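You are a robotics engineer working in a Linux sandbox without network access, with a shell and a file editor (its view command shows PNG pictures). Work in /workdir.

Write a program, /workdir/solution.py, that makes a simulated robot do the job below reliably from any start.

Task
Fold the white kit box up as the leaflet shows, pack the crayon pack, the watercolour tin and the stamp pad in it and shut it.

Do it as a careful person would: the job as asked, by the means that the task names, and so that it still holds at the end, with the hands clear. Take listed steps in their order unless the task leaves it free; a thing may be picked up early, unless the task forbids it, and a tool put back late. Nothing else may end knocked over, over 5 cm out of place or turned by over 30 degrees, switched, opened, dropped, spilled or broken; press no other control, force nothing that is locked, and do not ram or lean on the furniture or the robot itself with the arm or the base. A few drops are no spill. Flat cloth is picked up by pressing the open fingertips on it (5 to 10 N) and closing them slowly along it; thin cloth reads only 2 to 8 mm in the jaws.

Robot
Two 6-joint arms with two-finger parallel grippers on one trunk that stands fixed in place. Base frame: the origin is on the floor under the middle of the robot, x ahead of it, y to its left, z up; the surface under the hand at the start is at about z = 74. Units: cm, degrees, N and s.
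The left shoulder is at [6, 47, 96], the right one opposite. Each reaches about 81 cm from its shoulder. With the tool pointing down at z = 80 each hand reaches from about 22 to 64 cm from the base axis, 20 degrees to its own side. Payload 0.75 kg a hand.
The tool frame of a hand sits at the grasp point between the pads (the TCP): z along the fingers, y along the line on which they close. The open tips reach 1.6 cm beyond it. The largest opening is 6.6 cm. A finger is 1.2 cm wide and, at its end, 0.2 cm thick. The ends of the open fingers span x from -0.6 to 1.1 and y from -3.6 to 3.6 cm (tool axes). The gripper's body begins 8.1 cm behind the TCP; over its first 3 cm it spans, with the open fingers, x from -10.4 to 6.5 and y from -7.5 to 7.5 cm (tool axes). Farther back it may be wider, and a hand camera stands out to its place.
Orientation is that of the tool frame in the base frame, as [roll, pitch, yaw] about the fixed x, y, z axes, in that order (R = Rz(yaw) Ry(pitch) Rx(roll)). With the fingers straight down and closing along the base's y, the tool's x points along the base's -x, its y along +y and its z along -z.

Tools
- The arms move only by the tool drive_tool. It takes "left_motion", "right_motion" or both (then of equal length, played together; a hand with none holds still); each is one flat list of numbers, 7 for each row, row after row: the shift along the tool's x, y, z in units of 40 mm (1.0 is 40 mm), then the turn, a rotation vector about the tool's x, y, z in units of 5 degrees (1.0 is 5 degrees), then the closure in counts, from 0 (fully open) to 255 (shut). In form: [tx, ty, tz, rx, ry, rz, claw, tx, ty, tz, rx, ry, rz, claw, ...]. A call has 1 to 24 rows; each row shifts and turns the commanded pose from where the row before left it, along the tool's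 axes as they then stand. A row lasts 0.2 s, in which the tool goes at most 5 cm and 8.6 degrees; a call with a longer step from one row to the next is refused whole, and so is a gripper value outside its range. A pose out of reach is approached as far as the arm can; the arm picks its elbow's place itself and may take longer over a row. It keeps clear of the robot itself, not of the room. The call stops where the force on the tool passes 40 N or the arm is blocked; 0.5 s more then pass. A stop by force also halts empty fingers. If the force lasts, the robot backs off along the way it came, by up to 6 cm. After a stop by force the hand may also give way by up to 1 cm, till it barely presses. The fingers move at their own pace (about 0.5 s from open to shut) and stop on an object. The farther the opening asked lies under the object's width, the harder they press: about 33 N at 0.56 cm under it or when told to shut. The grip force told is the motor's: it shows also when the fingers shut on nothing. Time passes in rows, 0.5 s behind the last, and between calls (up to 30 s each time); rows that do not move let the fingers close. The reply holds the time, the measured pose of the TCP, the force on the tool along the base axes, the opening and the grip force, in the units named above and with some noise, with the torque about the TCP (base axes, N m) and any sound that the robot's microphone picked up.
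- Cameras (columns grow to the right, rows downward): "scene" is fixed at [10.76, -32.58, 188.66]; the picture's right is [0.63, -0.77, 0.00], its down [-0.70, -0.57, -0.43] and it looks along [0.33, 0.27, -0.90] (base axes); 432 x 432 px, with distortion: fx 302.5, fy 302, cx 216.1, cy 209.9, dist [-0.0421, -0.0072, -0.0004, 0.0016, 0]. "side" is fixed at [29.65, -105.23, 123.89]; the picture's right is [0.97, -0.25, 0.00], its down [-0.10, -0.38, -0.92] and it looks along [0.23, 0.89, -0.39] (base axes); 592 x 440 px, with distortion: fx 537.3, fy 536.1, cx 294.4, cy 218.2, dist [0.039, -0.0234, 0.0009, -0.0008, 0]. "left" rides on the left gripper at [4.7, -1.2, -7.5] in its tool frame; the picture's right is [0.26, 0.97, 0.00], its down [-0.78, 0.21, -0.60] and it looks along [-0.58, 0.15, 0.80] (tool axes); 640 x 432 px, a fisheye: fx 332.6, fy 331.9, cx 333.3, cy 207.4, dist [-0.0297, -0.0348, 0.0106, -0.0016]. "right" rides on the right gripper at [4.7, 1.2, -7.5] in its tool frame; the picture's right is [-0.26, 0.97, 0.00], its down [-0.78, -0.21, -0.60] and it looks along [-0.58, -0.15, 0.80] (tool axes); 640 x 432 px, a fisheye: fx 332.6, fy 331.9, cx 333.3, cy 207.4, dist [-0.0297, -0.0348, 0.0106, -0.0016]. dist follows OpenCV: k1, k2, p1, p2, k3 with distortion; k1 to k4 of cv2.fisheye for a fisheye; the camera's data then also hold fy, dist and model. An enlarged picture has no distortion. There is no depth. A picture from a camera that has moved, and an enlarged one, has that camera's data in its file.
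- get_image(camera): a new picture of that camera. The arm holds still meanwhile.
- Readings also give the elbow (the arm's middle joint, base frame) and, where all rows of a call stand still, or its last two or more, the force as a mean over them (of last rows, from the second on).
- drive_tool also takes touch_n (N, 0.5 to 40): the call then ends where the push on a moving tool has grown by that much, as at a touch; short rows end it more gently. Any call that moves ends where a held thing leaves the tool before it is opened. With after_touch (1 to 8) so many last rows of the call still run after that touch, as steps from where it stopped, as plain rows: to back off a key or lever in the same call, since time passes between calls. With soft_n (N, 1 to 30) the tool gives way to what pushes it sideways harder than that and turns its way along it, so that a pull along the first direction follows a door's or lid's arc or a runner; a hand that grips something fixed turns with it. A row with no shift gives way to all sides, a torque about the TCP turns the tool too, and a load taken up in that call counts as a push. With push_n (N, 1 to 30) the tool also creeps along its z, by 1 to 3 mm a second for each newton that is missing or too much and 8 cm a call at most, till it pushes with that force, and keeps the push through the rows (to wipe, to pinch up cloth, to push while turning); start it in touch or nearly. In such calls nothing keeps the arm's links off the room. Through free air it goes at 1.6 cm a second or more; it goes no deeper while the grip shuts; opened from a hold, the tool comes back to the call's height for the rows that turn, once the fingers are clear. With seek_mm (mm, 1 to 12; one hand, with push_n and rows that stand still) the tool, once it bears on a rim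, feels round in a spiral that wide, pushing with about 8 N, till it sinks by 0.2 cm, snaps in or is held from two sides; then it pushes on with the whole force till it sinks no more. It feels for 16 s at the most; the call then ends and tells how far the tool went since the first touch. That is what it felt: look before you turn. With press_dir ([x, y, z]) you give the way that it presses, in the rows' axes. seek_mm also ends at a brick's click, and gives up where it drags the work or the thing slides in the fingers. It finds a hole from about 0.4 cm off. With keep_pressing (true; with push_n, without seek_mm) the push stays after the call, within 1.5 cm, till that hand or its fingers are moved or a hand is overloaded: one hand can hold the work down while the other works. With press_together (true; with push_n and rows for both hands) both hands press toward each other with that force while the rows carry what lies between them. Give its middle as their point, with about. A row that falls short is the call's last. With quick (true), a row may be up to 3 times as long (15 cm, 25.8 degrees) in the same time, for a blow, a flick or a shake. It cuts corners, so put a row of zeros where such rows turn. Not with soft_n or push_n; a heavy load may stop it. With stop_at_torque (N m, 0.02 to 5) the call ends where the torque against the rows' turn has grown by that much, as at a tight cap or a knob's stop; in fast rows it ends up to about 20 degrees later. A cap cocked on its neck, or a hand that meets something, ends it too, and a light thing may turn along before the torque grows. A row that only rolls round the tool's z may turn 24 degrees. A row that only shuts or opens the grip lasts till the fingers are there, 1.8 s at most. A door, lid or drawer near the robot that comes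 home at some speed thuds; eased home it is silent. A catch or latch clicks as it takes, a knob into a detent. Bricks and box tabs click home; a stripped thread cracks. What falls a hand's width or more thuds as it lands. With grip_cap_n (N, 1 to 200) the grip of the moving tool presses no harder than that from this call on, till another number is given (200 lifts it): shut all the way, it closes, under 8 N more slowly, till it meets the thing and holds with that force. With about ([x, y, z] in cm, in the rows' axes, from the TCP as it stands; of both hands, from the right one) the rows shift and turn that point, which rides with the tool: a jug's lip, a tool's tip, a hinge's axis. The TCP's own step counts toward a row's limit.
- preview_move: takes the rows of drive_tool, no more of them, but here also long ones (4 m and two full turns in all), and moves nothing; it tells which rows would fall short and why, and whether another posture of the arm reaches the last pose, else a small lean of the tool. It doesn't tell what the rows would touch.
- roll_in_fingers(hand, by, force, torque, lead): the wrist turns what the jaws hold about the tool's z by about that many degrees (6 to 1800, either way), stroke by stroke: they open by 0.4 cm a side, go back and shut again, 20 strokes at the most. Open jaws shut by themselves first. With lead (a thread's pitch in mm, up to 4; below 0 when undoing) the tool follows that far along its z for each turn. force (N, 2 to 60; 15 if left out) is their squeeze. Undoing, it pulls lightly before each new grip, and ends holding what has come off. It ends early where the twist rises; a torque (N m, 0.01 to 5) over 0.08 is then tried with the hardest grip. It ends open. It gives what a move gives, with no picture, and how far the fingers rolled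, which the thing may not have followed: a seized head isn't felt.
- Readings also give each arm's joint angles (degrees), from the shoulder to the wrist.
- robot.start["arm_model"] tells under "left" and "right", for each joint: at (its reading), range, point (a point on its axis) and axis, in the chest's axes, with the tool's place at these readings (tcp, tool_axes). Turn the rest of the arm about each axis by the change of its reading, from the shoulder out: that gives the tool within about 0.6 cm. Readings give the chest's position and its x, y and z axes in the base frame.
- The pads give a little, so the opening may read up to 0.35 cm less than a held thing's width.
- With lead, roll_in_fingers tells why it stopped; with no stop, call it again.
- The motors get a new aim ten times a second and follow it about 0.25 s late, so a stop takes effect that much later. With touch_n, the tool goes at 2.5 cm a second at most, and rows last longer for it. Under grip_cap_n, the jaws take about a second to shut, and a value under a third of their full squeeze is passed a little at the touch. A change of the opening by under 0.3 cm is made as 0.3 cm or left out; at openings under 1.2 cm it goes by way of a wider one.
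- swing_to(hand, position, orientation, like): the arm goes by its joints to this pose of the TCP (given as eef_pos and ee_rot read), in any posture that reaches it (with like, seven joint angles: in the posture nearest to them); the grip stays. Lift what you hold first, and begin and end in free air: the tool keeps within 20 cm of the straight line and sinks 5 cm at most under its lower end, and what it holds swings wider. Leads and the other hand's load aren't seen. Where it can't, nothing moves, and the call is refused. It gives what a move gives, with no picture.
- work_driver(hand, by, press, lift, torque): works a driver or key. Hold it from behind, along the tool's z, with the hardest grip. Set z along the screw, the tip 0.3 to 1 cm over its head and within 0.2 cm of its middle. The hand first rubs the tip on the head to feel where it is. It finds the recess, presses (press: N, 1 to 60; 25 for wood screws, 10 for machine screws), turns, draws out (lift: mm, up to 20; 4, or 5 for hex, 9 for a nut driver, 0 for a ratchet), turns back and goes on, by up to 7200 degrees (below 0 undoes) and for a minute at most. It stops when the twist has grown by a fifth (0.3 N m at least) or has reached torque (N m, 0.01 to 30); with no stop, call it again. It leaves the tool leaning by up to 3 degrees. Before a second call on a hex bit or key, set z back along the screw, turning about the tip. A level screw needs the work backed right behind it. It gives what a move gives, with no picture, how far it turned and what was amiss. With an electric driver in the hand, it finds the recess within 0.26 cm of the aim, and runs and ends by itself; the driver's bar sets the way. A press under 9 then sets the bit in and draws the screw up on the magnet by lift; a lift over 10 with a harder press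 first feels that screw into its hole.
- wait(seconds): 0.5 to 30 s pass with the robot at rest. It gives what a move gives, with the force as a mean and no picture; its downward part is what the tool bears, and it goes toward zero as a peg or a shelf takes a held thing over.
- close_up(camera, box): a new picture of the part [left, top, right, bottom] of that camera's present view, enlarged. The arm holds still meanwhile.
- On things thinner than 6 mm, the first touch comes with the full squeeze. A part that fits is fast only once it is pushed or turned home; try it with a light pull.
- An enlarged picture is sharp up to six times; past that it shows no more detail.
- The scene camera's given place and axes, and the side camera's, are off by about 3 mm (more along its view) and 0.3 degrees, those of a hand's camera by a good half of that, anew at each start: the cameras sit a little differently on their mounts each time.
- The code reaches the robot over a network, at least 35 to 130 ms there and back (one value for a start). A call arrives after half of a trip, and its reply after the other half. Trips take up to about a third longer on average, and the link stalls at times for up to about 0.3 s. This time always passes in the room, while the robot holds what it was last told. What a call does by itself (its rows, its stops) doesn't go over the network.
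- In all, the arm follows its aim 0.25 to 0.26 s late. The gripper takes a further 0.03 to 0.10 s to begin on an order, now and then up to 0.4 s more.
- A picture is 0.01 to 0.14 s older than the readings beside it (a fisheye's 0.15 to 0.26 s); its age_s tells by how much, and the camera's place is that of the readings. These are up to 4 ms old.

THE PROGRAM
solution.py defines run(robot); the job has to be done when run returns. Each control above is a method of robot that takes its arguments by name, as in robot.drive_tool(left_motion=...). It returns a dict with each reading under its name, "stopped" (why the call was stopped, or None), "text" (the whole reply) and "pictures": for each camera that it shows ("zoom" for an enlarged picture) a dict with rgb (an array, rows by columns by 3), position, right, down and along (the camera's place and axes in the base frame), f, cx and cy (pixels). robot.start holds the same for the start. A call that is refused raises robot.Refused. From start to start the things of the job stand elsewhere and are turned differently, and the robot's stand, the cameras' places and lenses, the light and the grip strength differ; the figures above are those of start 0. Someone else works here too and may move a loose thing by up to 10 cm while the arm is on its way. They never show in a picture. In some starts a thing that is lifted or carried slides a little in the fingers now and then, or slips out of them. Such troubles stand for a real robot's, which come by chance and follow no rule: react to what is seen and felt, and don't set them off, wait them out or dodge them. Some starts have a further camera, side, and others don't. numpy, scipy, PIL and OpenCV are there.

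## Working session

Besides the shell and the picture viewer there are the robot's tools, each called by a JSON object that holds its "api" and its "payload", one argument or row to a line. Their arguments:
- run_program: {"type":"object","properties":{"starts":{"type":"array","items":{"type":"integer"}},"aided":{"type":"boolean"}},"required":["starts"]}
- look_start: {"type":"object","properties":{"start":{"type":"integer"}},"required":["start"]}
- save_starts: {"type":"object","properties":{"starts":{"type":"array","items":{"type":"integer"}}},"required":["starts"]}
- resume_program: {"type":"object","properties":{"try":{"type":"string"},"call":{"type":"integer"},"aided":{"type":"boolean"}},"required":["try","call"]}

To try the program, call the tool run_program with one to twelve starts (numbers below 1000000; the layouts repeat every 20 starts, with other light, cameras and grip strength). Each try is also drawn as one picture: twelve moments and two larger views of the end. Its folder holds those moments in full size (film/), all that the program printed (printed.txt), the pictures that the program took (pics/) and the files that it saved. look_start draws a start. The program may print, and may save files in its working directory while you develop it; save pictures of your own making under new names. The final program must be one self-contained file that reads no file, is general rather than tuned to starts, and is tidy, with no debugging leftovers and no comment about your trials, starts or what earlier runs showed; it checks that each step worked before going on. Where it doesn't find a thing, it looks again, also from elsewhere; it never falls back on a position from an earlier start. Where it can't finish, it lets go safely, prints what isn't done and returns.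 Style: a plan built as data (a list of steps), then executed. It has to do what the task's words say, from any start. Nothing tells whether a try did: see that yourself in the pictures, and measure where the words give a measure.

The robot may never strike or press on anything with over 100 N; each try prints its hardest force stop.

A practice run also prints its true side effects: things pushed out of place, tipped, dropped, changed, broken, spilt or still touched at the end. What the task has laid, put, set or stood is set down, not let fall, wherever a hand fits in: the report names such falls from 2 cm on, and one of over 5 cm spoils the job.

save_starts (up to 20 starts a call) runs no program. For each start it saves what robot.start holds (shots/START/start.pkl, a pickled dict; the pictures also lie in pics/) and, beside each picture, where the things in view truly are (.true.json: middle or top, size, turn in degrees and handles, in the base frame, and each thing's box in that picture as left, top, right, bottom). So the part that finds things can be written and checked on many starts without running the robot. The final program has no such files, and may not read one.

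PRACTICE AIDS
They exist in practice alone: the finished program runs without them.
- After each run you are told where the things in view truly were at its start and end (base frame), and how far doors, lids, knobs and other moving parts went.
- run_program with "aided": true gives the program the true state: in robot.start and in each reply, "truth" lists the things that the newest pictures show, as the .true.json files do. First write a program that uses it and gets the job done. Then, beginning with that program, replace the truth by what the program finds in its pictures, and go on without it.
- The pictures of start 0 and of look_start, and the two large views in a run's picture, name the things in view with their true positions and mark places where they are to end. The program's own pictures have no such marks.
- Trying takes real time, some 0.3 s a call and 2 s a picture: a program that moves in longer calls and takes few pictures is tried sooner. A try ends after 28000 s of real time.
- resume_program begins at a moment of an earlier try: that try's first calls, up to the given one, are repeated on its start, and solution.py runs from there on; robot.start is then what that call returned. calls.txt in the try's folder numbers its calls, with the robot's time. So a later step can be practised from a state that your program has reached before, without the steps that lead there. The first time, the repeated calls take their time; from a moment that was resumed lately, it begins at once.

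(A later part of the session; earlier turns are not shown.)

{"api": "run_program", "payload": {
  "starts": [2,27,28,31,32,34,35,37,38],
  "aided": true
}}

```text
start 2: the program ran to its end; ended at 988 s after 828 calls; force stops 0; side effects: none; picture: runs/092_start2/film.png
truly, at the start (base frame, cm): white kit box middle [41.7, -4.0, 74.1], turned 160.0 degrees; crayon pack middle [35.1, 32.0, 75.4], turned -77.0 degrees; white kit box inside top [41.7, -4.2, 74.3], turned 160.0 degrees; watercolour tin middle [44.1, 33.6, 75.4], turned -82.0 degrees; stamp pad middle [53.2, 35.3, 75.5], turned -76.0 degrees; white kit box right side middle [30.4, 0.1, 74.1], turned to 0.0 degrees (shut 90.0, open 0.0); white kit box right back ear middle [26.8, -10.1, 74.1], turned to 0.0 degrees (shut 90.0, open 0.0); white kit box back wall middle [38.1, -14.2, 74.1], turned to -0.0 degrees (shut 90.0, open 0.0); white kit box right front ear middle [34.0, 10.2, 74.1], turned to -0.0 degrees (shut 90.0, open 0.0); goods board middle [44.1, 33.6, 74.3], turned -80.0 degrees; white kit box right lid wing middle [24.1, -20.5, 74.1], turned to 0.0 degrees (shut 90.0, open 0.0); white kit box front wall middle [45.4, 6.2, 74.1], turned to -0.0 degrees (shut 90.0, open 0.0); white kit box lid middle [34.6, -23.9, 74.1], turned to -0.0 degrees (shut 90.0, open 0.0); white kit box wall top middle [46.4, 9.0, 74.1], turned to -0.0 degrees (shut 90.0, open 0.0); white kit box inner wall middle [47.4, 11.8, 74.1], turned to -0.0 degrees (shut 90.0, open 0.0); white kit box left side middle [53.1, -8.1, 74.1], turned to 0.0 degrees (shut 90.0, open 0.0)
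truly, at the end (base frame, cm): white kit box middle [38.9, 2.1, 74.1], turned -177.0 degrees; crayon pack middle [35.3, 2.2, 75.1], turned -86.0 degrees; white kit box inside top [38.9, 2.0, 74.3], turned -177.0 degrees; watercolour tin middle [42.6, 2.4, 75.1], turned -86.0 degrees; stamp pad middle [39.1, 2.2, 76.9], turned -87.0 degrees; white kit box wall top middle [38.5, 10.0, 79.5], turned to 78.8 degrees (shut 90.0, open 0.0); goods board middle [44.1, 33.6, 74.3], turned -80.0 degrees; white kit box right front ear middle [32.1, 9.7, 76.8], turned to 89.6 degrees (shut 90.0, open 0.0); white kit box front wall middle [38.5, 10.3, 76.8], turned to 89.6 degrees (shut 90.0, open 0.0); white kit box inner wall middle [38.6, 9.6, 77.0], turned to 100.3 degrees (shut 90.0, open 0.0); white kit box lid flap middle [38.6, 9.2, 76.6], turned to 85.7 degrees (shut 90.0, open 0.0); white kit box left front ear middle [45.0, 10.3, 76.8], turned to 89.6 degrees (shut 90.0, open 0.0); white kit box lid middle [39.0, 1.5, 79.1], turned to 94.2 degrees (shut 90.0, open 0.0); white kit box right side middle [29.5, 1.7, 76.8], turned to 89.8 degrees (shut 90.0, open 0.0); white kit box right lid wing middle [30.4, 1.3, 77.1], turned to 101.8 degrees (shut 90.0, open 0.0); white kit box left lid wing middle [47.5, 2.1, 77.1], turned to 99.9 degrees (shut 90.0, open 0.0)
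truly, parts that move: white kit box right side turns from 90 (shut) to 0 (open) degrees: 0 at the start, 0 to 135.6 on the way, 89.8 at the end; white kit box right back ear turns from 90 (shut) to 0 (open) degrees: 0 at the start, -2.6 to 157.3 on the way, 93.5 at the end; white kit box back wall turns from 90 (shut) to 0 (open) degrees: -0 at the start, -1.5 to 90.7 on the way, 88.1 at the end; white kit box right front ear turns from 90 (shut) to 0 (open) degrees: -0 at the start, -1.6 to 147 on the way, 89.6 at the end; white kit box right lid wing turns from 90 (shut) to 0 (open) degrees: 0 at the start, 0 to 172 on the way, 101.8 at the end; white kit box front wall turns from 90 (shut) to 0 (open) degrees: -0 at the start, -1.2 to 90.6 on the way, 89.6 at the end; white kit box lid turns from 90 (shut) to 0 (open) degrees: -0 at the start, -3 to 94.2 on the way, 94.2 at the end; white kit box wall top turns from 90 (shut) to 0 (open) degrees: -0 at the start, -0.4 to 80.7 on the way, 78.8 at the end

start 27: the program ran to its end; ended at 1002 s after 804 calls; force stops 0; side effects: none; picture: runs/092_start27/film.png
truly, at the start (base frame, cm): white kit box middle [43.8, -3.2, 74.1], turned 164.0 degrees; crayon pack middle [42.0, 30.7, 75.4], turned -87.0 degrees; white kit box inside top [43.7, -3.4, 74.3], turned 164.0 degrees; watercolour tin middle [51.2, 30.8, 75.4], turned -92.0 degrees; stamp pad middle [60.4, 30.8, 75.5], turned -86.0 degrees; goods board middle [51.2, 30.8, 74.3], turned -90.0 degrees; white kit box right back ear middle [29.2, -10.2, 74.1], turned to 0.0 degrees (shut 90.0, open 0.0); white kit box right side middle [32.2, 0.1, 74.1], turned to 0.0 degrees (shut 90.0, open 0.0); white kit box back wall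 middle [40.8, -13.6, 74.1], turned to -0.0 degrees (shut 90.0, open 0.0); white kit box inner wall middle [48.4, 12.9, 74.1], turned to -0.0 degrees (shut 90.0, open 0.0); white kit box right lid wing middle [27.3, -20.8, 74.1], turned to 0.0 degrees (shut 90.0, open 0.0); white kit box right front ear middle [35.1, 10.5, 74.1], turned to -0.0 degrees (shut 90.0, open 0.0); white kit box wall top middle [47.6, 10.1, 74.1], turned to -0.0 degrees (shut 90.0, open 0.0); white kit box lid middle [37.9, -23.5, 74.1], turned to -0.0 degrees (shut 90.0, open 0.0); white kit box front wall middle [46.7, 7.2, 74.1], turned to -0.0 degrees (shut 90.0, open 0.0); white kit box left back ear middle [52.4, -16.9, 74.1], turned to 0.0 degrees (shut 90.0, open 0.0)
truly, at the end (base frame, cm): white kit box middle [38.7, 4.3, 74.1], turned -178.0 degrees; crayon pack middle [35.3, 4.3, 75.1], turned -87.0 degrees; white kit box inside top [38.7, 4.1, 74.3], turned -178.0 degrees; watercolour tin middle [42.8, 4.3, 75.1], turned -88.0 degrees; stamp pad middle [38.8, 4.2, 76.9], turned -89.0 degrees; white kit box wall top middle [38.5, 12.1, 79.5], turned to 79.4 degrees (shut 90.0, open 0.0); white kit box lid flap middle [38.5, 11.2, 79.8], turned to 92.5 degrees (shut 90.0, open 0.0); white kit box right front ear middle [32.0, 11.9, 76.8], turned to 89.6 degrees (shut 90.0, open 0.0); white kit box front wall middle [38.4, 12.4, 76.8], turned to 89.6 degrees (shut 90.0, open 0.0); white kit box inner wall middle [38.5, 11.7, 77.0], turned to 99.7 degrees (shut 90.0, open 0.0); white kit box left front ear middle [44.9, 12.3, 76.8], turned to 89.6 degrees (shut 90.0, open 0.0); goods board middle [51.2, 30.7, 74.3], turned -90.0 degrees; white kit box right lid wing middle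 [30.2, 3.7, 78.8], turned to 101.6 degrees (shut 90.0, open 0.0); white kit box lid middle [38.8, 3.4, 80.7], turned to 83.6 degrees (shut 90.0, open 0.0); white kit box right side middle [29.3, 3.9, 76.8], turned to 90.0 degrees (shut 90.0, open 0.0); white kit box left lid wing middle [47.3, 4.4, 78.8], turned to 100.6 degrees (shut 90.0, open 0.0)
truly, parts that move: white kit box right back ear turns from 90 (shut) to 0 (open) degrees: 0 at the start, -1.4 to 157.6 on the way, 89.4 at the end; white kit box right side turns from 90 (shut) to 0 (open) degrees: 0 at the start, 0 to 135.4 on the way, 90 at the end; white kit box back wall turns from 90 (shut) to 0 (open) degrees: -0 at the start, -1.3 to 88.4 on the way, 86.9 at the end; white kit box inner wall turns from 90 (shut) to 0 (open) degrees: -0 at the start, -0 to 127.6 on the way, 99.7 at the end; white kit box right lid wing turns from 90 (shut) to 0 (open) degrees: 0 at the start, 0 to 172 on the way, 101.6 at the end; white kit box right front ear turns from 90 (shut) to 0 (open) degrees: -0 at the start, -1.5 to 145.9 on the way, 89.6 at the end; white kit box wall top turns from 90 (shut) to 0 (open) degrees: -0 at the start, -0.2 to 80.9 on the way, 79.4 at the end; white kit box lid turns from 90 (shut) to 0 (open) degrees: -0 at the start, -2.9 to 90 on the way, 83.6 at the end

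start 28: the program ran to its end; ended at 1207 s after 944 calls; force stops 0; side effects: none; picture: runs/092_start28/film.png
truly, at the start (base frame, cm): white kit box middle [39.3, -1.2, 74.1], turned -168.0 degrees; crayon pack middle [38.9, 32.7, 75.4], turned -89.0 degrees; white kit box inside top [39.3, -1.3, 74.3], turned -168.0 degrees; watercolour tin middle [48.1, 32.4, 75.4], turned -94.0 degrees; stamp pad middle [57.3, 32.1, 75.5], turned -88.0 degrees; goods board middle [48.1, 32.4, 74.3], turned -92.0 degrees; white kit box right side middle [27.5, -3.7, 74.1], turned to 0.0 degrees (shut 90.0, open 0.0); white kit box right front ear middle [25.3, 6.9, 74.1], turned to -0.0 degrees (shut 90.0, open 0.0); white kit box front wall middle [37.1, 9.4, 74.1], turned to -0.0 degrees (shut 90.0, open 0.0); white kit box right back ear middle [29.7, -14.2, 74.1], turned to 0.0 degrees (shut 90.0, open 0.0); white kit box wall top middle [36.4, 12.3, 74.1], turned to -0.0 degrees (shut 90.0, open 0.0); white kit box inner wall middle [35.8, 15.2, 74.1], turned to -0.0 degrees (shut 90.0, open 0.0); white kit box back wall middle [41.5, -11.8, 74.1], turned to -0.0 degrees (shut 90.0, open 0.0); white kit box left side middle [51.1, 1.3, 74.1], turned to 0.0 degrees (shut 90.0, open 0.0); white kit box left front ear middle [48.9, 11.8, 74.1], turned to -0.0 degrees (shut 90.0, open 0.0); white kit box right lid wing middle [32.9, -24.4, 74.1], turned to 0.0 degrees (shut 90.0, open 0.0)
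truly, at the end (base frame, cm): white kit box middle [40.1, 2.2, 74.1], turned -178.0 degrees; crayon pack middle [36.5, 1.8, 75.1], turned -87.0 degrees; white kit box inside top [40.1, 2.1, 74.3], turned -178.0 degrees; watercolour tin middle [43.5, 1.9, 75.1], turned -89.0 degrees; stamp pad middle [40.3, 1.5, 76.9], turned -91.0 degrees; white kit box wall top middle [39.9, 10.1, 79.5], turned to 89.5 degrees (shut 90.0, open 0.0); white kit box front wall middle [39.9, 10.4, 76.8], turned to 89.5 degrees (shut 90.0, open 0.0); goods board middle [48.2, 32.4, 74.3], turned -92.0 degrees; white kit box inner wall middle [39.9, 9.7, 76.8], turned to 89.9 degrees (shut 90.0, open 0.0); white kit box lid flap middle [39.9, 9.3, 76.6], turned to 84.9 degrees (shut 90.0, open 0.0); white kit box left front ear middle [46.3, 10.3, 76.8], turned to 89.6 degrees (shut 90.0, open 0.0); white kit box right side middle [30.7, 2.0, 76.8], turned to 90.7 degrees (shut 90.0, open 0.0); white kit box right lid wing middle [31.5, 1.5, 77.1], turned to 100.7 degrees (shut 90.0, open 0.0); white kit box lid middle [40.1, 1.5, 79.1], turned to 94.6 degrees (shut 90.0, open 0.0); white kit box left lid wing middle [48.7, 2.0, 77.1], turned to 101.2 degrees (shut 90.0, open 0.0); white kit box left side middle [49.5, 2.5, 76.8], turned to 90.0 degrees (shut 90.0, open 0.0)
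truly, parts that move: white kit box right side turns from 90 (shut) to 0 (open) degrees: 0 at the start, 0 to 137.1 on the way, 90.7 at the end; white kit box right front ear turns from 90 (shut) to 0 (open) degrees: -0 at the start, -3.6 to 147.9 on the way, 89.6 at the end; white kit box front wall turns from 90 (shut) to 0 (open) degrees: -0 at the start, -2.1 to 90.8 on the way, 89.5 at the end; white kit box right back ear turns from 90 (shut) to 0 (open) degrees: 0 at the start, -3.7 to 157.2 on the way, 89.5 at the end; white kit box wall top turns from 90 (shut) to 0 (open) degrees: -0 at the start, -1 to 91.2 on the way, 89.5 at the end; white kit box inner wall turns from 90 (shut) to 0 (open) degrees: -0 at the start, -0 to 135.4 on the way, 89.9 at the end; white kit box back wall turns from 90 (shut) to 0 (open) degrees: -0 at the start, -1.2 to 89.5 on the way, 87.8 at the end; white kit box left side turns from 90 (shut) to 0 (open) degrees: 0 at the start, -0.4 to 135.6 on the way, 90 at the end

start 31: the program ran to its end; ended at 1036 s after 779 calls; force stops 0; side effects: none; picture: runs/092_start31/film.png
truly, at the start (base frame, cm): white kit box middle [38.8, -0.7, 74.1], turned -179.0 degrees; crayon pack middle [33.9, 36.8, 75.4], turned -106.0 degrees; white kit box inside top [38.8, -0.9, 74.3], turned -179.0 degrees; watercolour tin middle [42.6, 33.8, 75.4], turned -111.0 degrees; stamp pad middle [51.3, 30.9, 75.5], turned -105.0 degrees; goods board middle [42.6, 33.8, 74.3], turned -109.0 degrees; white kit box right side middle [26.8, -0.9, 74.1], turned to -0.0 degrees (shut 90.0, open 0.0); white kit box right back ear middle [27.0, -11.7, 74.1], turned to 0.0 degrees (shut 90.0, open 0.0); white kit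 box right front ear middle [26.6, 9.8, 74.1], turned to -0.0 degrees (shut 90.0, open 0.0); white kit box back wall middle [39.0, -11.5, 74.1], turned to -0.0 degrees (shut 90.0, open 0.0); white kit box front wall middle [38.6, 10.1, 74.1], turned to -0.0 degrees (shut 90.0, open 0.0); white kit box inner wall middle [38.5, 16.0, 74.1], turned to -0.0 degrees (shut 90.0, open 0.0); white kit box wall top middle [38.6, 13.1, 74.1], turned to -0.0 degrees (shut 90.0, open 0.0); white kit box right lid wing middle [28.2, -22.4, 74.1], turned to 0.0 degrees (shut 90.0, open 0.0); white kit box left side middle [50.9, -0.5, 74.1], turned to 0.0 degrees (shut 90.0, open 0.0); white kit box lid middle [39.2, -21.8, 74.1], turned to -0.0 degrees (shut 90.0, open 0.0)
truly, at the end (base frame, cm): white kit box middle [39.3, 2.6, 74.1], turned -178.0 degrees; crayon pack middle [35.7, 2.6, 75.1], turned -89.0 degrees; white kit box inside top [39.3, 2.4, 74.3], turned -178.0 degrees; watercolour tin middle [42.6, 2.9, 75.1], turned -88.0 degrees; stamp pad middle [39.0, 2.7, 76.9], turned -87.0 degrees; goods board middle [42.6, 33.8, 74.3], turned -109.0 degrees; white kit box wall top middle [39.0, 10.4, 79.5], turned to 78.3 degrees (shut 90.0, open 0.0); white kit box right front ear middle [32.6, 10.3, 76.8], turned to 89.6 degrees (shut 90.0, open 0.0); white kit box front wall middle [39.0, 10.8, 76.8], turned to 89.6 degrees (shut 90.0, open 0.0); white kit box inner wall middle [39.1, 10.1, 77.0], turned to 100.8 degrees (shut 90.0, open 0.0); white kit box lid flap middle [39.1, 9.6, 76.6], turned to 85.1 degrees (shut 90.0, open 0.0); white kit box left front ear middle [45.5, 10.6, 76.8], turned to 89.6 degrees (shut 90.0, open 0.0); white kit box right side middle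 [29.8, 2.3, 76.8], turned to 89.7 degrees (shut 90.0, open 0.0); white kit box lid middle [39.3, 1.9, 79.1], turned to 94.7 degrees (shut 90.0, open 0.0); white kit box right lid wing middle [30.6, 1.9, 77.1], turned to 98.2 degrees (shut 90.0, open 0.0); white kit box left lid wing middle [47.8, 2.4, 77.1], turned to 100.7 degrees (shut 90.0, open 0.0)
truly, parts that move: white kit box right side turns from 90 (shut) to 0 (open) degrees: -0 at the start, -0 to 135.3 on the way, 89.7 at the end; white kit box right back ear turns from 90 (shut) to 0 (open) degrees: 0 at the start, -1.4 to 157.3 on the way, 89.5 at the end; white kit box right front ear turns from 90 (shut) to 0 (open) degrees: -0 at the start, -1.4 to 146.3 on the way, 89.6 at the end; white kit box back wall turns from 90 (shut) to 0 (open) degrees: -0 at the start, -1.5 to 88 on the way, 87.8 at the end; white kit box front wall turns from 90 (shut) to 0 (open) degrees: -0 at the start, -2.2 to 90.6 on the way, 89.6 at the end; white kit box inner wall turns from 90 (shut) to 0 (open) degrees: -0 at the start, -0 to 134.1 on the way, 100.8 at the end; white kit box wall top turns from 90 (shut) to 0 (open) degrees: -0 at the start, -2.3 to 80.2 on the way, 78.3 at the end; white kit box right lid wing turns from 90 (shut) to 0 (open) degrees: 0 at the start, 0 to 168 on the way, 98.2 at the end
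solution.py:2024: UserWarning: Optimal rotation is not uniquely or poorly defined for the given sets of vectors.
  R = Rotation.align_vectors(B - B.mean(0), A - A.mean(0))[0].as_matrix()

start 32: the program ran to its end; ended at 1041 s after 825 calls; force stops 0; side effects: none; picture: runs/092_start32/film.png
truly, at the start (base frame, cm): white kit box middle [37.9, -1.3, 74.1], turned 174.0 degrees; crayon pack middle [34.8, 30.7, 75.4], turned -74.0 degrees; white kit box inside top [37.9, -1.5, 74.3], turned 174.0 degrees; watercolour tin middle [43.7, 32.9, 75.4], turned -79.0 degrees; stamp pad middle [52.7, 35.0, 75.5], turned -73.0 degrees; white kit box right side middle [25.9, 0.0, 74.1], turned to -0.0 degrees (shut 90.0, open 0.0); white kit box right back ear middle [24.8, -10.7, 74.1], turned to 0.0 degrees (shut 90.0, open 0.0); white kit box right front ear middle [27.1, 10.6, 74.1], turned to -0.0 degrees (shut 90.0, open 0.0); white kit box back wall middle [36.8, -12.1, 74.1], turned to -0.0 degrees (shut 90.0, open 0.0); white kit box front wall middle [39.0, 9.4, 74.1], turned to -0.0 degrees (shut 90.0, open 0.0); white kit box wall top middle [39.4, 12.4, 74.1], turned to -0.0 degrees (shut 90.0, open 0.0); goods board middle [43.7, 32.9, 74.3], turned -77.0 degrees; white kit box inner wall middle [39.7, 15.3, 74.1], turned to -0.0 degrees (shut 90.0, open 0.0); white kit box right lid wing middle [24.7, -21.5, 74.1], turned to 0.0 degrees (shut 90.0, open 0.0); white kit box left side middle [49.9, -2.6, 74.1], turned to 0.0 degrees (shut 90.0, open 0.0); white kit box lid middle [35.7, -22.3, 74.1], turned to -0.0 degrees (shut 90.0, open 0.0)
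truly, at the end (base frame, cm): white kit box middle [38.9, 4.2, 74.1], turned -179.0 degrees; crayon pack middle [35.0, 4.2, 75.1], turned -88.0 degrees; white kit box inside top [38.9, 4.0, 74.3], turned -179.0 degrees; watercolour tin middle [42.3, 4.3, 75.1], turned -89.0 degrees; stamp pad middle [38.6, 4.2, 76.9], turned -89.0 degrees; white kit box wall top middle [38.7, 12.0, 79.5], turned to 79.1 degrees (shut 90.0, open 0.0); white kit box right front ear middle [32.2, 11.9, 76.8], turned to 89.6 degrees (shut 90.0, open 0.0); goods board middle [43.8, 32.9, 74.3], turned -77.0 degrees; white kit box front wall middle [38.7, 12.4, 76.8], turned to 89.6 degrees (shut 90.0, open 0.0); white kit box inner wall middle [38.7, 11.7, 77.0], turned to 100.0 degrees (shut 90.0, open 0.0); white kit box lid flap middle [38.7, 11.2, 76.6], turned to 85.7 degrees (shut 90.0, open 0.0); white kit box left front ear middle [45.2, 12.2, 76.8], turned to 89.6 degrees (shut 90.0, open 0.0); white kit box lid middle [38.9, 3.5, 79.1], turned to 94.2 degrees (shut 90.0, open 0.0); white kit box right side middle [29.5, 4.0, 76.8], turned to 89.7 degrees (shut 90.0, open 0.0); white kit box right lid wing middle [30.3, 3.6, 77.1], turned to 99.3 degrees (shut 90.0, open 0.0); white kit box left lid wing middle [47.5, 4.0, 77.1], turned to 99.8 degrees (shut 90.0, open 0.0)
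truly, parts that move: white kit box right side turns from 90 (shut) to 0 (open) degrees: -0 at the start, -0 to 135.1 on the way, 89.7 at the end; white kit box right back ear turns from 90 (shut) to 0 (open) degrees: 0 at the start, -1.4 to 156.7 on the way, 90.2 at the end; white kit box right front ear turns from 90 (shut) to 0 (open) degrees: -0 at the start, -1 to 145.9 on the way, 89.6 at the end; white kit box back wall turns from 90 (shut) to 0 (open) degrees: -0 at the start, -1.4 to 89.2 on the way, 88.2 at the end; white kit box front wall turns from 90 (shut) to 0 (open) degrees: -0 at the start, -1 to 90.6 on the way, 89.6 at the end; white kit box wall top turns from 90 (shut) to 0 (open) degrees: -0 at the start, -1 to 80.7 on the way, 79.1 at the end; white kit box inner wall turns from 90 (shut) to 0 (open) degrees: -0 at the start, -0 to 127.9 on the way, 100 at the end; white kit box right lid wing turns from 90 (shut) to 0 (open) degrees: 0 at the start, 0 to 172 on the way, 99.3 at the end

start 34: the program ran to its end; ended at 1068 s after 836 calls; force stops 0; side effects: none; picture: runs/092_start34/film.png
truly, at the start (base frame, cm): white kit box middle [44.5, 0.6, 74.1], turned 174.0 degrees; crayon pack middle [33.6, 31.3, 75.4], turned -85.0 degrees; white kit box inside top [44.5, 0.4, 74.3], turned 174.0 degrees; watercolour tin middle [42.8, 31.6, 75.4], turned -90.0 degrees; stamp pad middle [52.0, 32.0, 75.5], turned -84.0 degrees; white kit box right side middle [32.5, 1.9, 74.1], turned to 0.0 degrees (shut 90.0, open 0.0); white kit box right back ear middle [31.3, -8.8, 74.1], turned to 0.0 degrees (shut 90.0, open 0.0); goods board middle [42.8, 31.6, 74.3], turned -88.0 degrees; white kit box right front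 ear middle [33.7, 12.6, 74.1], turned to -0.0 degrees (shut 90.0, open 0.0); white kit box back wall middle [43.3, -10.2, 74.1], turned to -0.0 degrees (shut 90.0, open 0.0); white kit box front wall middle [45.7, 11.3, 74.1], turned to -0.0 degrees (shut 90.0, open 0.0); white kit box right lid wing middle [31.2, -19.6, 74.1], turned to 0.0 degrees (shut 90.0, open 0.0); white kit box inner wall middle [46.3, 17.2, 74.1], turned to -0.0 degrees (shut 90.0, open 0.0); white kit box wall top middle [46.0, 14.3, 74.1], turned to -0.0 degrees (shut 90.0, open 0.0); white kit box lid middle [42.2, -20.4, 74.1], turned to -0.0 degrees (shut 90.0, open 0.0); white kit box left side middle [56.5, -0.8, 74.1], turned to 0.0 degrees (shut 90.0, open 0.0)
truly, at the end (base frame, cm): white kit box middle [38.4, 2.4, 74.1], turned -177.0 degrees; crayon pack middle [35.2, 2.5, 75.1], turned -87.0 degrees; white kit box inside top [38.4, 2.2, 74.3], turned -177.0 degrees; watercolour tin middle [41.9, 2.6, 75.1], turned -88.0 degrees; stamp pad middle [38.5, 2.6, 76.9], turned -88.0 degrees; white kit box wall top middle [38.0, 10.2, 79.5], turned to 79.7 degrees (shut 90.0, open 0.0); goods board middle [42.8, 31.6, 74.3], turned -88.0 degrees; white kit box right front ear middle [31.6, 9.9, 76.8], turned to 89.6 degrees (shut 90.0, open 0.0); white kit box front wall middle [38.0, 10.5, 76.8], turned to 89.6 degrees (shut 90.0, open 0.0); white kit box inner wall middle [38.1, 9.8, 77.0], turned to 99.4 degrees (shut 90.0, open 0.0); white kit box lid flap middle [38.1, 9.4, 76.6], turned to 85.3 degrees (shut 90.0, open 0.0); white kit box left front ear middle [44.5, 10.5, 76.8], turned to 89.6 degrees (shut 90.0, open 0.0); white kit box lid middle [38.4, 1.7, 79.1], turned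 to 94.5 degrees (shut 90.0, open 0.0); white kit box right side middle [29.0, 1.9, 76.8], turned to 90.4 degrees (shut 90.0, open 0.0); white kit box right lid wing middle [29.9, 1.5, 77.1], turned to 102.0 degrees (shut 90.0, open 0.0); white kit box left lid wing middle [46.9, 2.3, 77.1], turned to 102.1 degrees (shut 90.0, open 0.0)
truly, parts that move: white kit box right side turns from 90 (shut) to 0 (open) degrees: 0 at the start, 0 to 136.3 on the way, 90.4 at the end; white kit box right back ear turns from 90 (shut) to 0 (open) degrees: 0 at the start, -2.6 to 156.9 on the way, 90 at the end; white kit box right front ear turns from 90 (shut) to 0 (open) degrees: -0 at the start, -2.5 to 147.9 on the way, 89.6 at the end; white kit box back wall turns from 90 (shut) to 0 (open) degrees: -0 at the start, -1.2 to 90.5 on the way, 87.9 at the end; white kit box front wall turns from 90 (shut) to 0 (open) degrees: -0 at the start, -0.7 to 90.5 on the way, 89.6 at the end; white kit box right lid wing turns from 90 (shut) to 0 (open) degrees: 0 at the start, 0 to 172 on the way, 102 at the end; white kit box inner wall turns from 90 (shut) to 0 (open) degrees: -0 at the start, -0 to 127.5 on the way, 99.4 at the end; white kit box wall top turns from 90 (shut) to 0 (open) degrees: -0 at the start, -1.5 to 81 on the way, 79.7 at the end

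start 35: the program ran to its end; ended at 968 s after 775 calls; force stops 0; side effects: none; picture: runs/092_start35/film.png
truly, at the start (base frame, cm): white kit box middle [39.2, -3.2, 74.1], turned -154.0 degrees; crayon pack middle [36.4, 36.6, 75.4], turned -92.0 degrees; white kit box inside top [39.2, -3.3, 74.3], turned -154.0 degrees; watercolour tin middle [45.6, 35.8, 75.4], turned -97.0 degrees; stamp pad middle [54.8, 35.0, 75.5], turned -91.0 degrees; white kit box right front ear middle [23.6, 1.3, 74.1], turned to -0.0 degrees (shut 90.0, open 0.0); white kit box right side middle [28.3, -8.4, 74.1], turned to 0.0 degrees (shut 90.0, open 0.0); white kit box front wall middle [34.5, 6.6, 74.1], turned to -0.0 degrees (shut 90.0, open 0.0); white kit box wall top middle [33.2, 9.2, 74.1], turned to -0.0 degrees (shut 90.0, open 0.0); white kit box inner wall middle [31.9, 11.9, 74.1], turned to -0.0 degrees (shut 90.0, open 0.0); white kit box right back ear middle [33.0, -18.1, 74.1], turned to 0.0 degrees (shut 90.0, open 0.0); white kit box back wall middle [43.9, -12.9, 74.1], turned to -0.0 degrees (shut 90.0, open 0.0); white kit box left front ear middle [45.3, 11.7, 74.1], turned to -0.0 degrees (shut 90.0, open 0.0); white kit box left side middle [50.0, 2.1, 74.1], turned to 0.0 degrees (shut 90.0, open 0.0); goods board middle [45.6, 35.8, 74.3], turned -95.0 degrees; white kit box left back ear middle [54.7, -7.6, 74.1], turned to 0.0 degrees (shut 90.0, open 0.0)
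truly, at the end (base frame, cm): white kit box middle [38.9, 2.7, 74.1], turned -178.0 degrees; crayon pack middle [35.2, 2.7, 75.1], turned -88.0 degrees; white kit box inside top [38.9, 2.5, 74.3], turned -178.0 degrees; watercolour tin middle [42.2, 2.8, 75.1], turned -87.0 degrees; stamp pad middle [38.9, 2.7, 76.9], turned -87.0 degrees; white kit box wall top middle [38.5, 10.5, 79.5], turned to 77.9 degrees (shut 90.0, open 0.0); white kit box front wall middle [38.5, 10.8, 76.8], turned to 89.6 degrees (shut 90.0, open 0.0); goods board middle [45.6, 35.8, 74.3], turned -95.0 degrees; white kit box inner wall middle [38.6, 10.1, 77.0], turned to 101.2 degrees (shut 90.0, open 0.0); white kit box lid flap middle [38.6, 9.7, 76.6], turned to 85.3 degrees (shut 90.0, open 0.0); white kit box left front ear middle [45.0, 10.7, 76.8], turned to 89.6 degrees (shut 90.0, open 0.0); white kit box lid middle [38.9, 2.0, 79.1], turned to 94.6 degrees (shut 90.0, open 0.0); white kit box right side middle [29.5, 2.3, 76.8], turned to 89.7 degrees (shut 90.0, open 0.0); white kit box right lid wing middle [30.3, 1.9, 77.1], turned to 100.6 degrees (shut 90.0, open 0.0); white kit box left lid wing middle [47.5, 2.5, 77.1], turned to 100.5 degrees (shut 90.0, open 0.0); white kit box left side middle [48.3, 3.0, 76.8], turned to 90.0 degrees (shut 90.0, open 0.0)
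truly, parts that move: white kit box right front ear turns from 90 (shut) to 0 (open) degrees: -0 at the start, -1.8 to 146.8 on the way, 89.6 at the end; white kit box right side turns from 90 (shut) to 0 (open) degrees: 0 at the start, -1 to 135.8 on the way, 89.7 at the end; white kit box front wall turns from 90 (shut) to 0 (open) degrees: -0 at the start, -2.1 to 90.6 on the way, 89.6 at the end; white kit box wall top turns from 90 (shut) to 0 (open) degrees: -0 at the start, -2 to 79.7 on the way, 77.9 at the end; white kit box inner wall turns from 90 (shut) to 0 (open) degrees: -0 at the start, -0 to 128.1 on the way, 101.2 at the end; white kit box right back ear turns from 90 (shut) to 0 (open) degrees: 0 at the start, -1.9 to 157.4 on the way, 90.7 at the end; white kit box back wall turns from 90 (shut) to 0 (open) degrees: -0 at the start, -1.8 to 89.3 on the way, 87.9 at the end; white kit box left front ear turns from 90 (shut) to 0 (open) degrees: -0 at the start, -3.2 to 147.4 on the way, 89.6 at the end

start 37: the program ran to its end; ended at 973 s after 795 calls; force stops 0; side effects: none; picture: runs/092_start37/film.png
truly, at the start (base frame, cm): white kit box middle [42.6, -4.6, 74.1], turned -177.0 degrees; crayon pack middle [35.1, 31.1, 75.4], turned -72.0 degrees; white kit box inside top [42.6, -4.8, 74.3], turned -177.0 degrees; watercolour tin middle [44.0, 33.5, 75.4], turned -77.0 degrees; stamp pad middle [52.8, 35.9, 75.5], turned -71.0 degrees; white kit box right side middle [30.6, -5.2, 74.1], turned to 0.0 degrees (shut 90.0, open 0.0); white kit box right front ear middle [30.1, 5.5, 74.1], turned to -0.0 degrees (shut 90.0, open 0.0); white kit box front wall middle [42.1, 6.2, 74.1], turned to -0.0 degrees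 (shut 90.0, open 0.0); white kit box right back ear middle [31.1, -15.9, 74.1], turned to 0.0 degrees (shut 90.0, open 0.0); white kit box back wall middle [43.1, -15.4, 74.1], turned to -0.0 degrees (shut 90.0, open 0.0); white kit box wall top middle [42.0, 9.2, 74.1], turned to -0.0 degrees (shut 90.0, open 0.0); white kit box inner wall middle [41.8, 12.1, 74.1], turned to -0.0 degrees (shut 90.0, open 0.0); white kit box left side middle [54.7, -4.1, 74.1], turned to 0.0 degrees (shut 90.0, open 0.0); white kit box left front ear middle [54.2, 6.7, 74.1], turned to -0.0 degrees (shut 90.0, open 0.0); white kit box right lid wing middle [32.7, -26.6, 74.1], turned to 0.0 degrees (shut 90.0, open 0.0); white kit box left back ear middle [55.2, -14.8, 74.1], turned to 0.0 degrees (shut 90.0, open 0.0)
truly, at the end (base frame, cm): white kit box middle [38.5, 2.6, 74.1], turned -178.0 degrees; crayon pack middle [34.8, 2.5, 75.1], turned -88.0 degrees; white kit box inside top [38.5, 2.4, 74.3], turned -178.0 degrees; watercolour tin middle [41.7, 2.7, 75.1], turned -88.0 degrees; stamp pad middle [38.5, 2.6, 76.9], turned -88.0 degrees; white kit box wall top middle [38.1, 10.4, 79.5], turned to 78.5 degrees (shut 90.0, open 0.0); goods board middle [44.0, 33.5, 74.3], turned -75.0 degrees; white kit box right front ear middle [31.7, 10.1, 76.8], turned to 89.6 degrees (shut 90.0, open 0.0); white kit box front wall middle [38.1, 10.7, 76.8], turned to 89.6 degrees (shut 90.0, open 0.0); white kit box inner wall middle [38.2, 10.0, 77.0], turned to 100.5 degrees (shut 90.0, open 0.0); white kit box lid flap middle [38.2, 9.6, 76.7], turned to 85.7 degrees (shut 90.0, open 0.0); white kit box left front ear middle [44.6, 10.7, 76.8], turned to 89.6 degrees (shut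 90.0, open 0.0); white kit box lid middle [38.5, 1.9, 79.2], turned to 94.2 degrees (shut 90.0, open 0.0); white kit box right side middle [29.1, 2.2, 76.8], turned to 89.7 degrees (shut 90.0, open 0.0); white kit box right lid wing middle [29.9, 1.8, 77.1], turned to 99.4 degrees (shut 90.0, open 0.0); white kit box left lid wing middle [47.1, 2.5, 77.1], turned to 100.0 degrees (shut 90.0, open 0.0)
truly, parts that move: white kit box right side turns from 90 (shut) to 0 (open) degrees: 0 at the start, 0 to 136.9 on the way, 89.7 at the end; white kit box right front ear turns from 90 (shut) to 0 (open) degrees: -0 at the start, -3.3 to 146.9 on the way, 89.6 at the end; white kit box front wall turns from 90 (shut) to 0 (open) degrees: -0 at the start, -1.8 to 90.6 on the way, 89.6 at the end; white kit box right back ear turns from 90 (shut) to 0 (open) degrees: 0 at the start, -3.4 to 158.3 on the way, 91.8 at the end; white kit box back wall turns from 90 (shut) to 0 (open) degrees: -0 at the start, -1.4 to 89.7 on the way, 88 at the end; white kit box wall top turns from 90 (shut) to 0 (open) degrees: -0 at the start, -1.4 to 80.4 on the way, 78.5 at the end; white kit box inner wall turns from 90 (shut) to 0 (open) degrees: -0 at the start, -0 to 127.9 on the way, 100.5 at the end; white kit box left side turns from 90 (shut) to 0 (open) degrees: 0 at the start, 0 to 136.7 on the way, 89.7 at the end

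start 38: the program ran to its end; ended at 1004 s after 789 calls; force stops 0; side effects: none; picture: runs/092_start38/film.png
truly, at the start (base frame, cm): white kit box middle [40.2, 1.8, 74.1], turned -173.0 degrees; crayon pack middle [35.3, 32.7, 75.4], turned -89.0 degrees; white kit box inside top [40.2, 1.6, 74.3], turned -173.0 degrees; watercolour tin middle [44.5, 32.4, 75.4], turned -94.0 degrees; stamp pad middle [53.7, 32.0, 75.5], turned -88.0 degrees; white kit box right side middle [28.2, 0.4, 74.1], turned to 0.0 degrees (shut 90.0, open 0.0); white kit box right front ear middle [27.0, 11.1, 74.1], turned to -0.0 degrees (shut 90.0, open 0.0); white kit box right back ear middle [29.5, -10.3, 74.1], turned to 0.0 degrees (shut 90.0, open 0.0); white kit box front wall middle [39.0, 12.6, 74.1], turned to -0.0 degrees (shut 90.0, open 0.0); white kit box wall top middle [38.6, 15.5, 74.1], turned to -0.0 degrees (shut 90.0, open 0.0); white kit box back wall middle [41.5, -9.0, 74.1], turned to -0.0 degrees (shut 90.0, open 0.0); white kit box inner wall middle [38.3, 18.4, 74.1], turned to -0.0 degrees (shut 90.0, open 0.0); goods board middle [44.5, 32.4, 74.3], turned -92.0 degrees; white kit box right lid wing middle [31.8, -20.8, 74.1], turned to 0.0 degrees (shut 90.0, open 0.0); white kit box left side middle [52.2, 3.2, 74.1], turned to 0.0 degrees (shut 90.0, open 0.0); white kit box left front ear middle [51.0, 13.9, 74.1], turned to -0.0 degrees (shut 90.0, open 0.0)
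truly, at the end (base frame, cm): white kit box middle [38.8, 1.7, 74.1], turned -179.0 degrees; crayon pack middle [35.3, 1.7, 75.1], turned -88.0 degrees; white kit box inside top [38.8, 1.5, 74.3], turned -179.0 degrees; watercolour tin middle [42.3, 2.0, 75.1], turned -89.0 degrees; stamp pad middle [38.7, 2.1, 76.9], turned -89.0 degrees; white kit box wall top middle [38.6, 9.5, 79.5], turned to 78.9 degrees (shut 90.0, open 0.0); goods board middle [44.5, 32.4, 74.3], turned -92.0 degrees; white kit box right front ear middle [32.2, 9.4, 76.8], turned to 89.6 degrees (shut 90.0, open 0.0); white kit box front wall middle [38.6, 9.9, 76.8], turned to 89.6 degrees (shut 90.0, open 0.0); white kit box inner wall middle [38.6, 9.2, 77.0], turned to 100.2 degrees (shut 90.0, open 0.0); white kit box lid flap middle [38.6, 8.7, 76.6], turned to 85.2 degrees (shut 90.0, open 0.0); white kit box left front ear middle [45.1, 9.7, 76.8], turned to 89.6 degrees (shut 90.0, open 0.0); white kit box lid middle [38.8, 1.0, 79.1], turned to 94.6 degrees (shut 90.0, open 0.0); white kit box right side middle [29.4, 1.5, 76.8], turned to 90.0 degrees (shut 90.0, open 0.0); white kit box right lid wing middle [30.3, 1.0, 77.1], turned to 101.2 degrees (shut 90.0, open 0.0); white kit box left lid wing middle [47.4, 1.4, 77.1], turned to 101.3 degrees (shut 90.0, open 0.0)
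truly, parts that move: white kit box right side turns from 90 (shut) to 0 (open) degrees: 0 at the start, 0 to 136.4 on the way, 90 at the end; white kit box right front ear turns from 90 (shut) to 0 (open) degrees: -0 at the start, -2.6 to 147.4 on the way, 89.6 at the end; white kit box right back ear turns from 90 (shut) to 0 (open) degrees: 0 at the start, -2.7 to 157.1 on the way, 89.5 at the end; white kit box front wall turns from 90 (shut) to 0 (open) degrees: -0 at the start, -0.9 to 90.6 on the way, 89.6 at the end; white kit box wall top turns from 90 (shut) to 0 (open) degrees: -0 at the start, -0.7 to 80.6 on the way, 78.9 at the end; white kit box back wall turns from 90 (shut) to 0 (open) degrees: -0 at the start, -1.6 to 90.5 on the way, 87.8 at the end; white kit box inner wall turns from 90 (shut) to 0 (open) degrees: -0 at the start, -0 to 129 on the way, 100.2 at the end; white kit box right lid wing turns from 90 (shut) to 0 (open) degrees: 0 at the start, 0 to 172 on the way, 101.2 at the end
```

```bash
cd /workdir; for s in 2 27 28 31 32 34 35 37 38; do echo "-- $s"; grep -v "^\[\|^==\|^  ~\|held thing left\|click, click" runs/092_start$s/out.txt | cut -c1-170; done; sed -n '/== .*shut the lid/,$p' runs/092_start27/out.txt | cut -c1-220
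```

```text
-- 2
END [38.5  2.4 74.1] th 3 up [-0.  0.] front=90 top=80 inner=100 back=88 lid=95 flap=87 near=90 NFE=90 NBE=94 NW=102 far=90 FFE=90 FBE=92 FW=99 real 2095
-- 27
shut the lid: the lid jams
END [38.5  3.7 74.2] th 2 up [-0. -0.] front=90 top=80 inner=100 back=88 lid=93 flap=63 near=91 NFE=90 NBE=94 NW=91 far=89 FFE=90 FBE=92 FW=100 real 2122
-- 28
shut the lid: the lid jams
shut the lid: the lid jams
shut the lid: the lid jams
END [40.1  2.3 74.1] th 2 up [-0. -0.] front=90 top=80 inner=100 back=87 lid=96 flap=87 near=90 NFE=90 NBE=97 NW=108 far=89 FFE=90 FBE=88 FW=109 real 2480
-- 31
END [39.   2.6 74.1] th 1 up [-0. -0.] front=90 top=80 inner=100 back=87 lid=96 flap=87 near=90 NFE=90 NBE=91 NW=102 far=90 FFE=90 FBE=94 FW=100 real 2107
-- 32
shut the lid: the lid jams
END [38.6  3.9 74.1] th 1 up [-0. -0.] front=90 top=80 inner=100 back=88 lid=96 flap=87 near=90 NFE=90 NBE=93 NW=107 far=89 FFE=90 FBE=93 FW=99 real 2141
-- 34
END [38.3  3.3 74. ] th 3 up [-0.  0.] front=90 top=80 inner=100 back=87 lid=96 flap=87 near=90 NFE=90 NBE=92 NW=102 far=90 FFE=90 FBE=93 FW=103 real 2209
-- 35
END [38.7  2.4 74.1] th 2 up [-0.  0.] front=90 top=80 inner=100 back=87 lid=96 flap=87 near=90 NFE=90 NBE=96 NW=100 far=90 FFE=90 FBE=94 FW=100 real 2031
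-- 37
END [38.6  2.2 74.1] th 2 up [-0. -0.] front=90 top=80 inner=100 back=87 lid=95 flap=87 near=90 NFE=90 NBE=94 NW=100 far=90 FFE=90 FBE=91 FW=99 real 2061
-- 38
pack the stamp pad: the stamp pad has moved
END [38.6  2.1 74.1] th 2 up [-0. -0.] front=90 top=80 inner=100 back=88 lid=95 flap=87 near=90 NFE=90 NBE=82 NW=101 far=89 FFE=90 FBE=90 FW=102 real 2039
== shut the lid
[737] 928s approach: [38.6  2.9 74.2] th 3 up [0. 0.] 
[745] 937s approach: [38.6  2.9 74.2] th 3 up [ 0. -0.] back=25 lid=9 | L [0.2 7.7 5.5] e[ 0.1 -0.1 -0.2] F[ 2 -5 17] w0.0
[752] 955s raise_back: [38.5  3.  74.2] th 3 up [-0. -0.] back=34 lid=20 | L [0.1 7.5 5.5] e[ 0.  -0.  -0.2] F[ 3 -5 18] w0.0
[756] 957s approach: [38.5  3.  74.2] th 3 up [-0. -0.]  | L [0.1 7.6 5.5] e[ 0.  -0.  -0.2] F[ 2 -4 18] w0.0
[761] 962s span_back: [38.5  3.  74.1] th 3 up [ 0. -0.] back=88 lid=50 | L [0.1 7.6 5.7] e[ 0.   0.  -0.2] F[ 3 -3 19] w0.0 | R [-0.2 -6.   6.3] e[0.2 0.  0.1] F[-2 -3 -5] w6.59
  ~765 go back=88 lid=50 flap=56 NW=102 FW=101 NBE=94 FBE=92 L [ 0.2 13.1 16.9] e [0.1 0.1 0.2] [-2. -0. -5.]
[769] 969s approach: [38.5  3.1 74.1] th 3 up [-0.  0.]  | R [-0.1 -5.8  6.6] e[0.3 0.2 0.3] F[ 2 -1 -4] w6.59
  ~775 go back=86 lid=56 flap=106 NW=102 FW=101 NBE=94 FBE=92 L [-0.2  2.8 14.2] e [ 0.1  0.5 -0.4] [-3.  7.  4.]
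  ~778 go back=86 lid=76 flap=104 NW=100 FW=101 NBE=90 FBE=90 L [-0.3  5.   9.5] e [ 0.1  0.1 -0.2] [ 2. -0.  3.]
  ~781 go back=87 lid=81 flap=102 NW=100 FW=101 NBE=89 FBE=89 L [-0.2  5.4  8. ] e [ 0.2  0.2 -0.2] [ 2. -0.  4.]
  ~784 go back=87 lid=83 flap=100 NW=100 FW=101 NBE=89 FBE=89 L [-0.3  5.5  7.4] e [ 0.1 -0.   0.5] [-3.  3. 12.]
  ~787 go back=87 lid=84 flap=92 NW=100 FW=101 NBE=89 FBE=89 L [-0.1  5.4  7.2] e [ 0.2 -0.   0.2] [-5.  6.  2.]
  ~790 go back=87 lid=84 flap=93 NW=100 FW=101 NBE=89 FBE=89 L [-0.1  5.3  7.4] e [ 0.5 -0.6  1.9] [-3.  5. 32.]
shut the lid: the lid jams
[804] 1002s <lambda>: [38.7  4.3 74.1] th 2 up [-0.  0.] lid=84 flap=92 ## off [-0.2 -0.6  0.1] 0d lid+9 flap-29 NW-10
== mark 19 call 804 t 1002
END [38.5  3.7 74.2] th 2 up [-0. -0.] front=90 top=80 inner=100 back=88 lid=93 flap=63 near=91 NFE=90 NBE=94 NW=91 far=89 FFE=90 FBE=92 FW=100 real 2122
```

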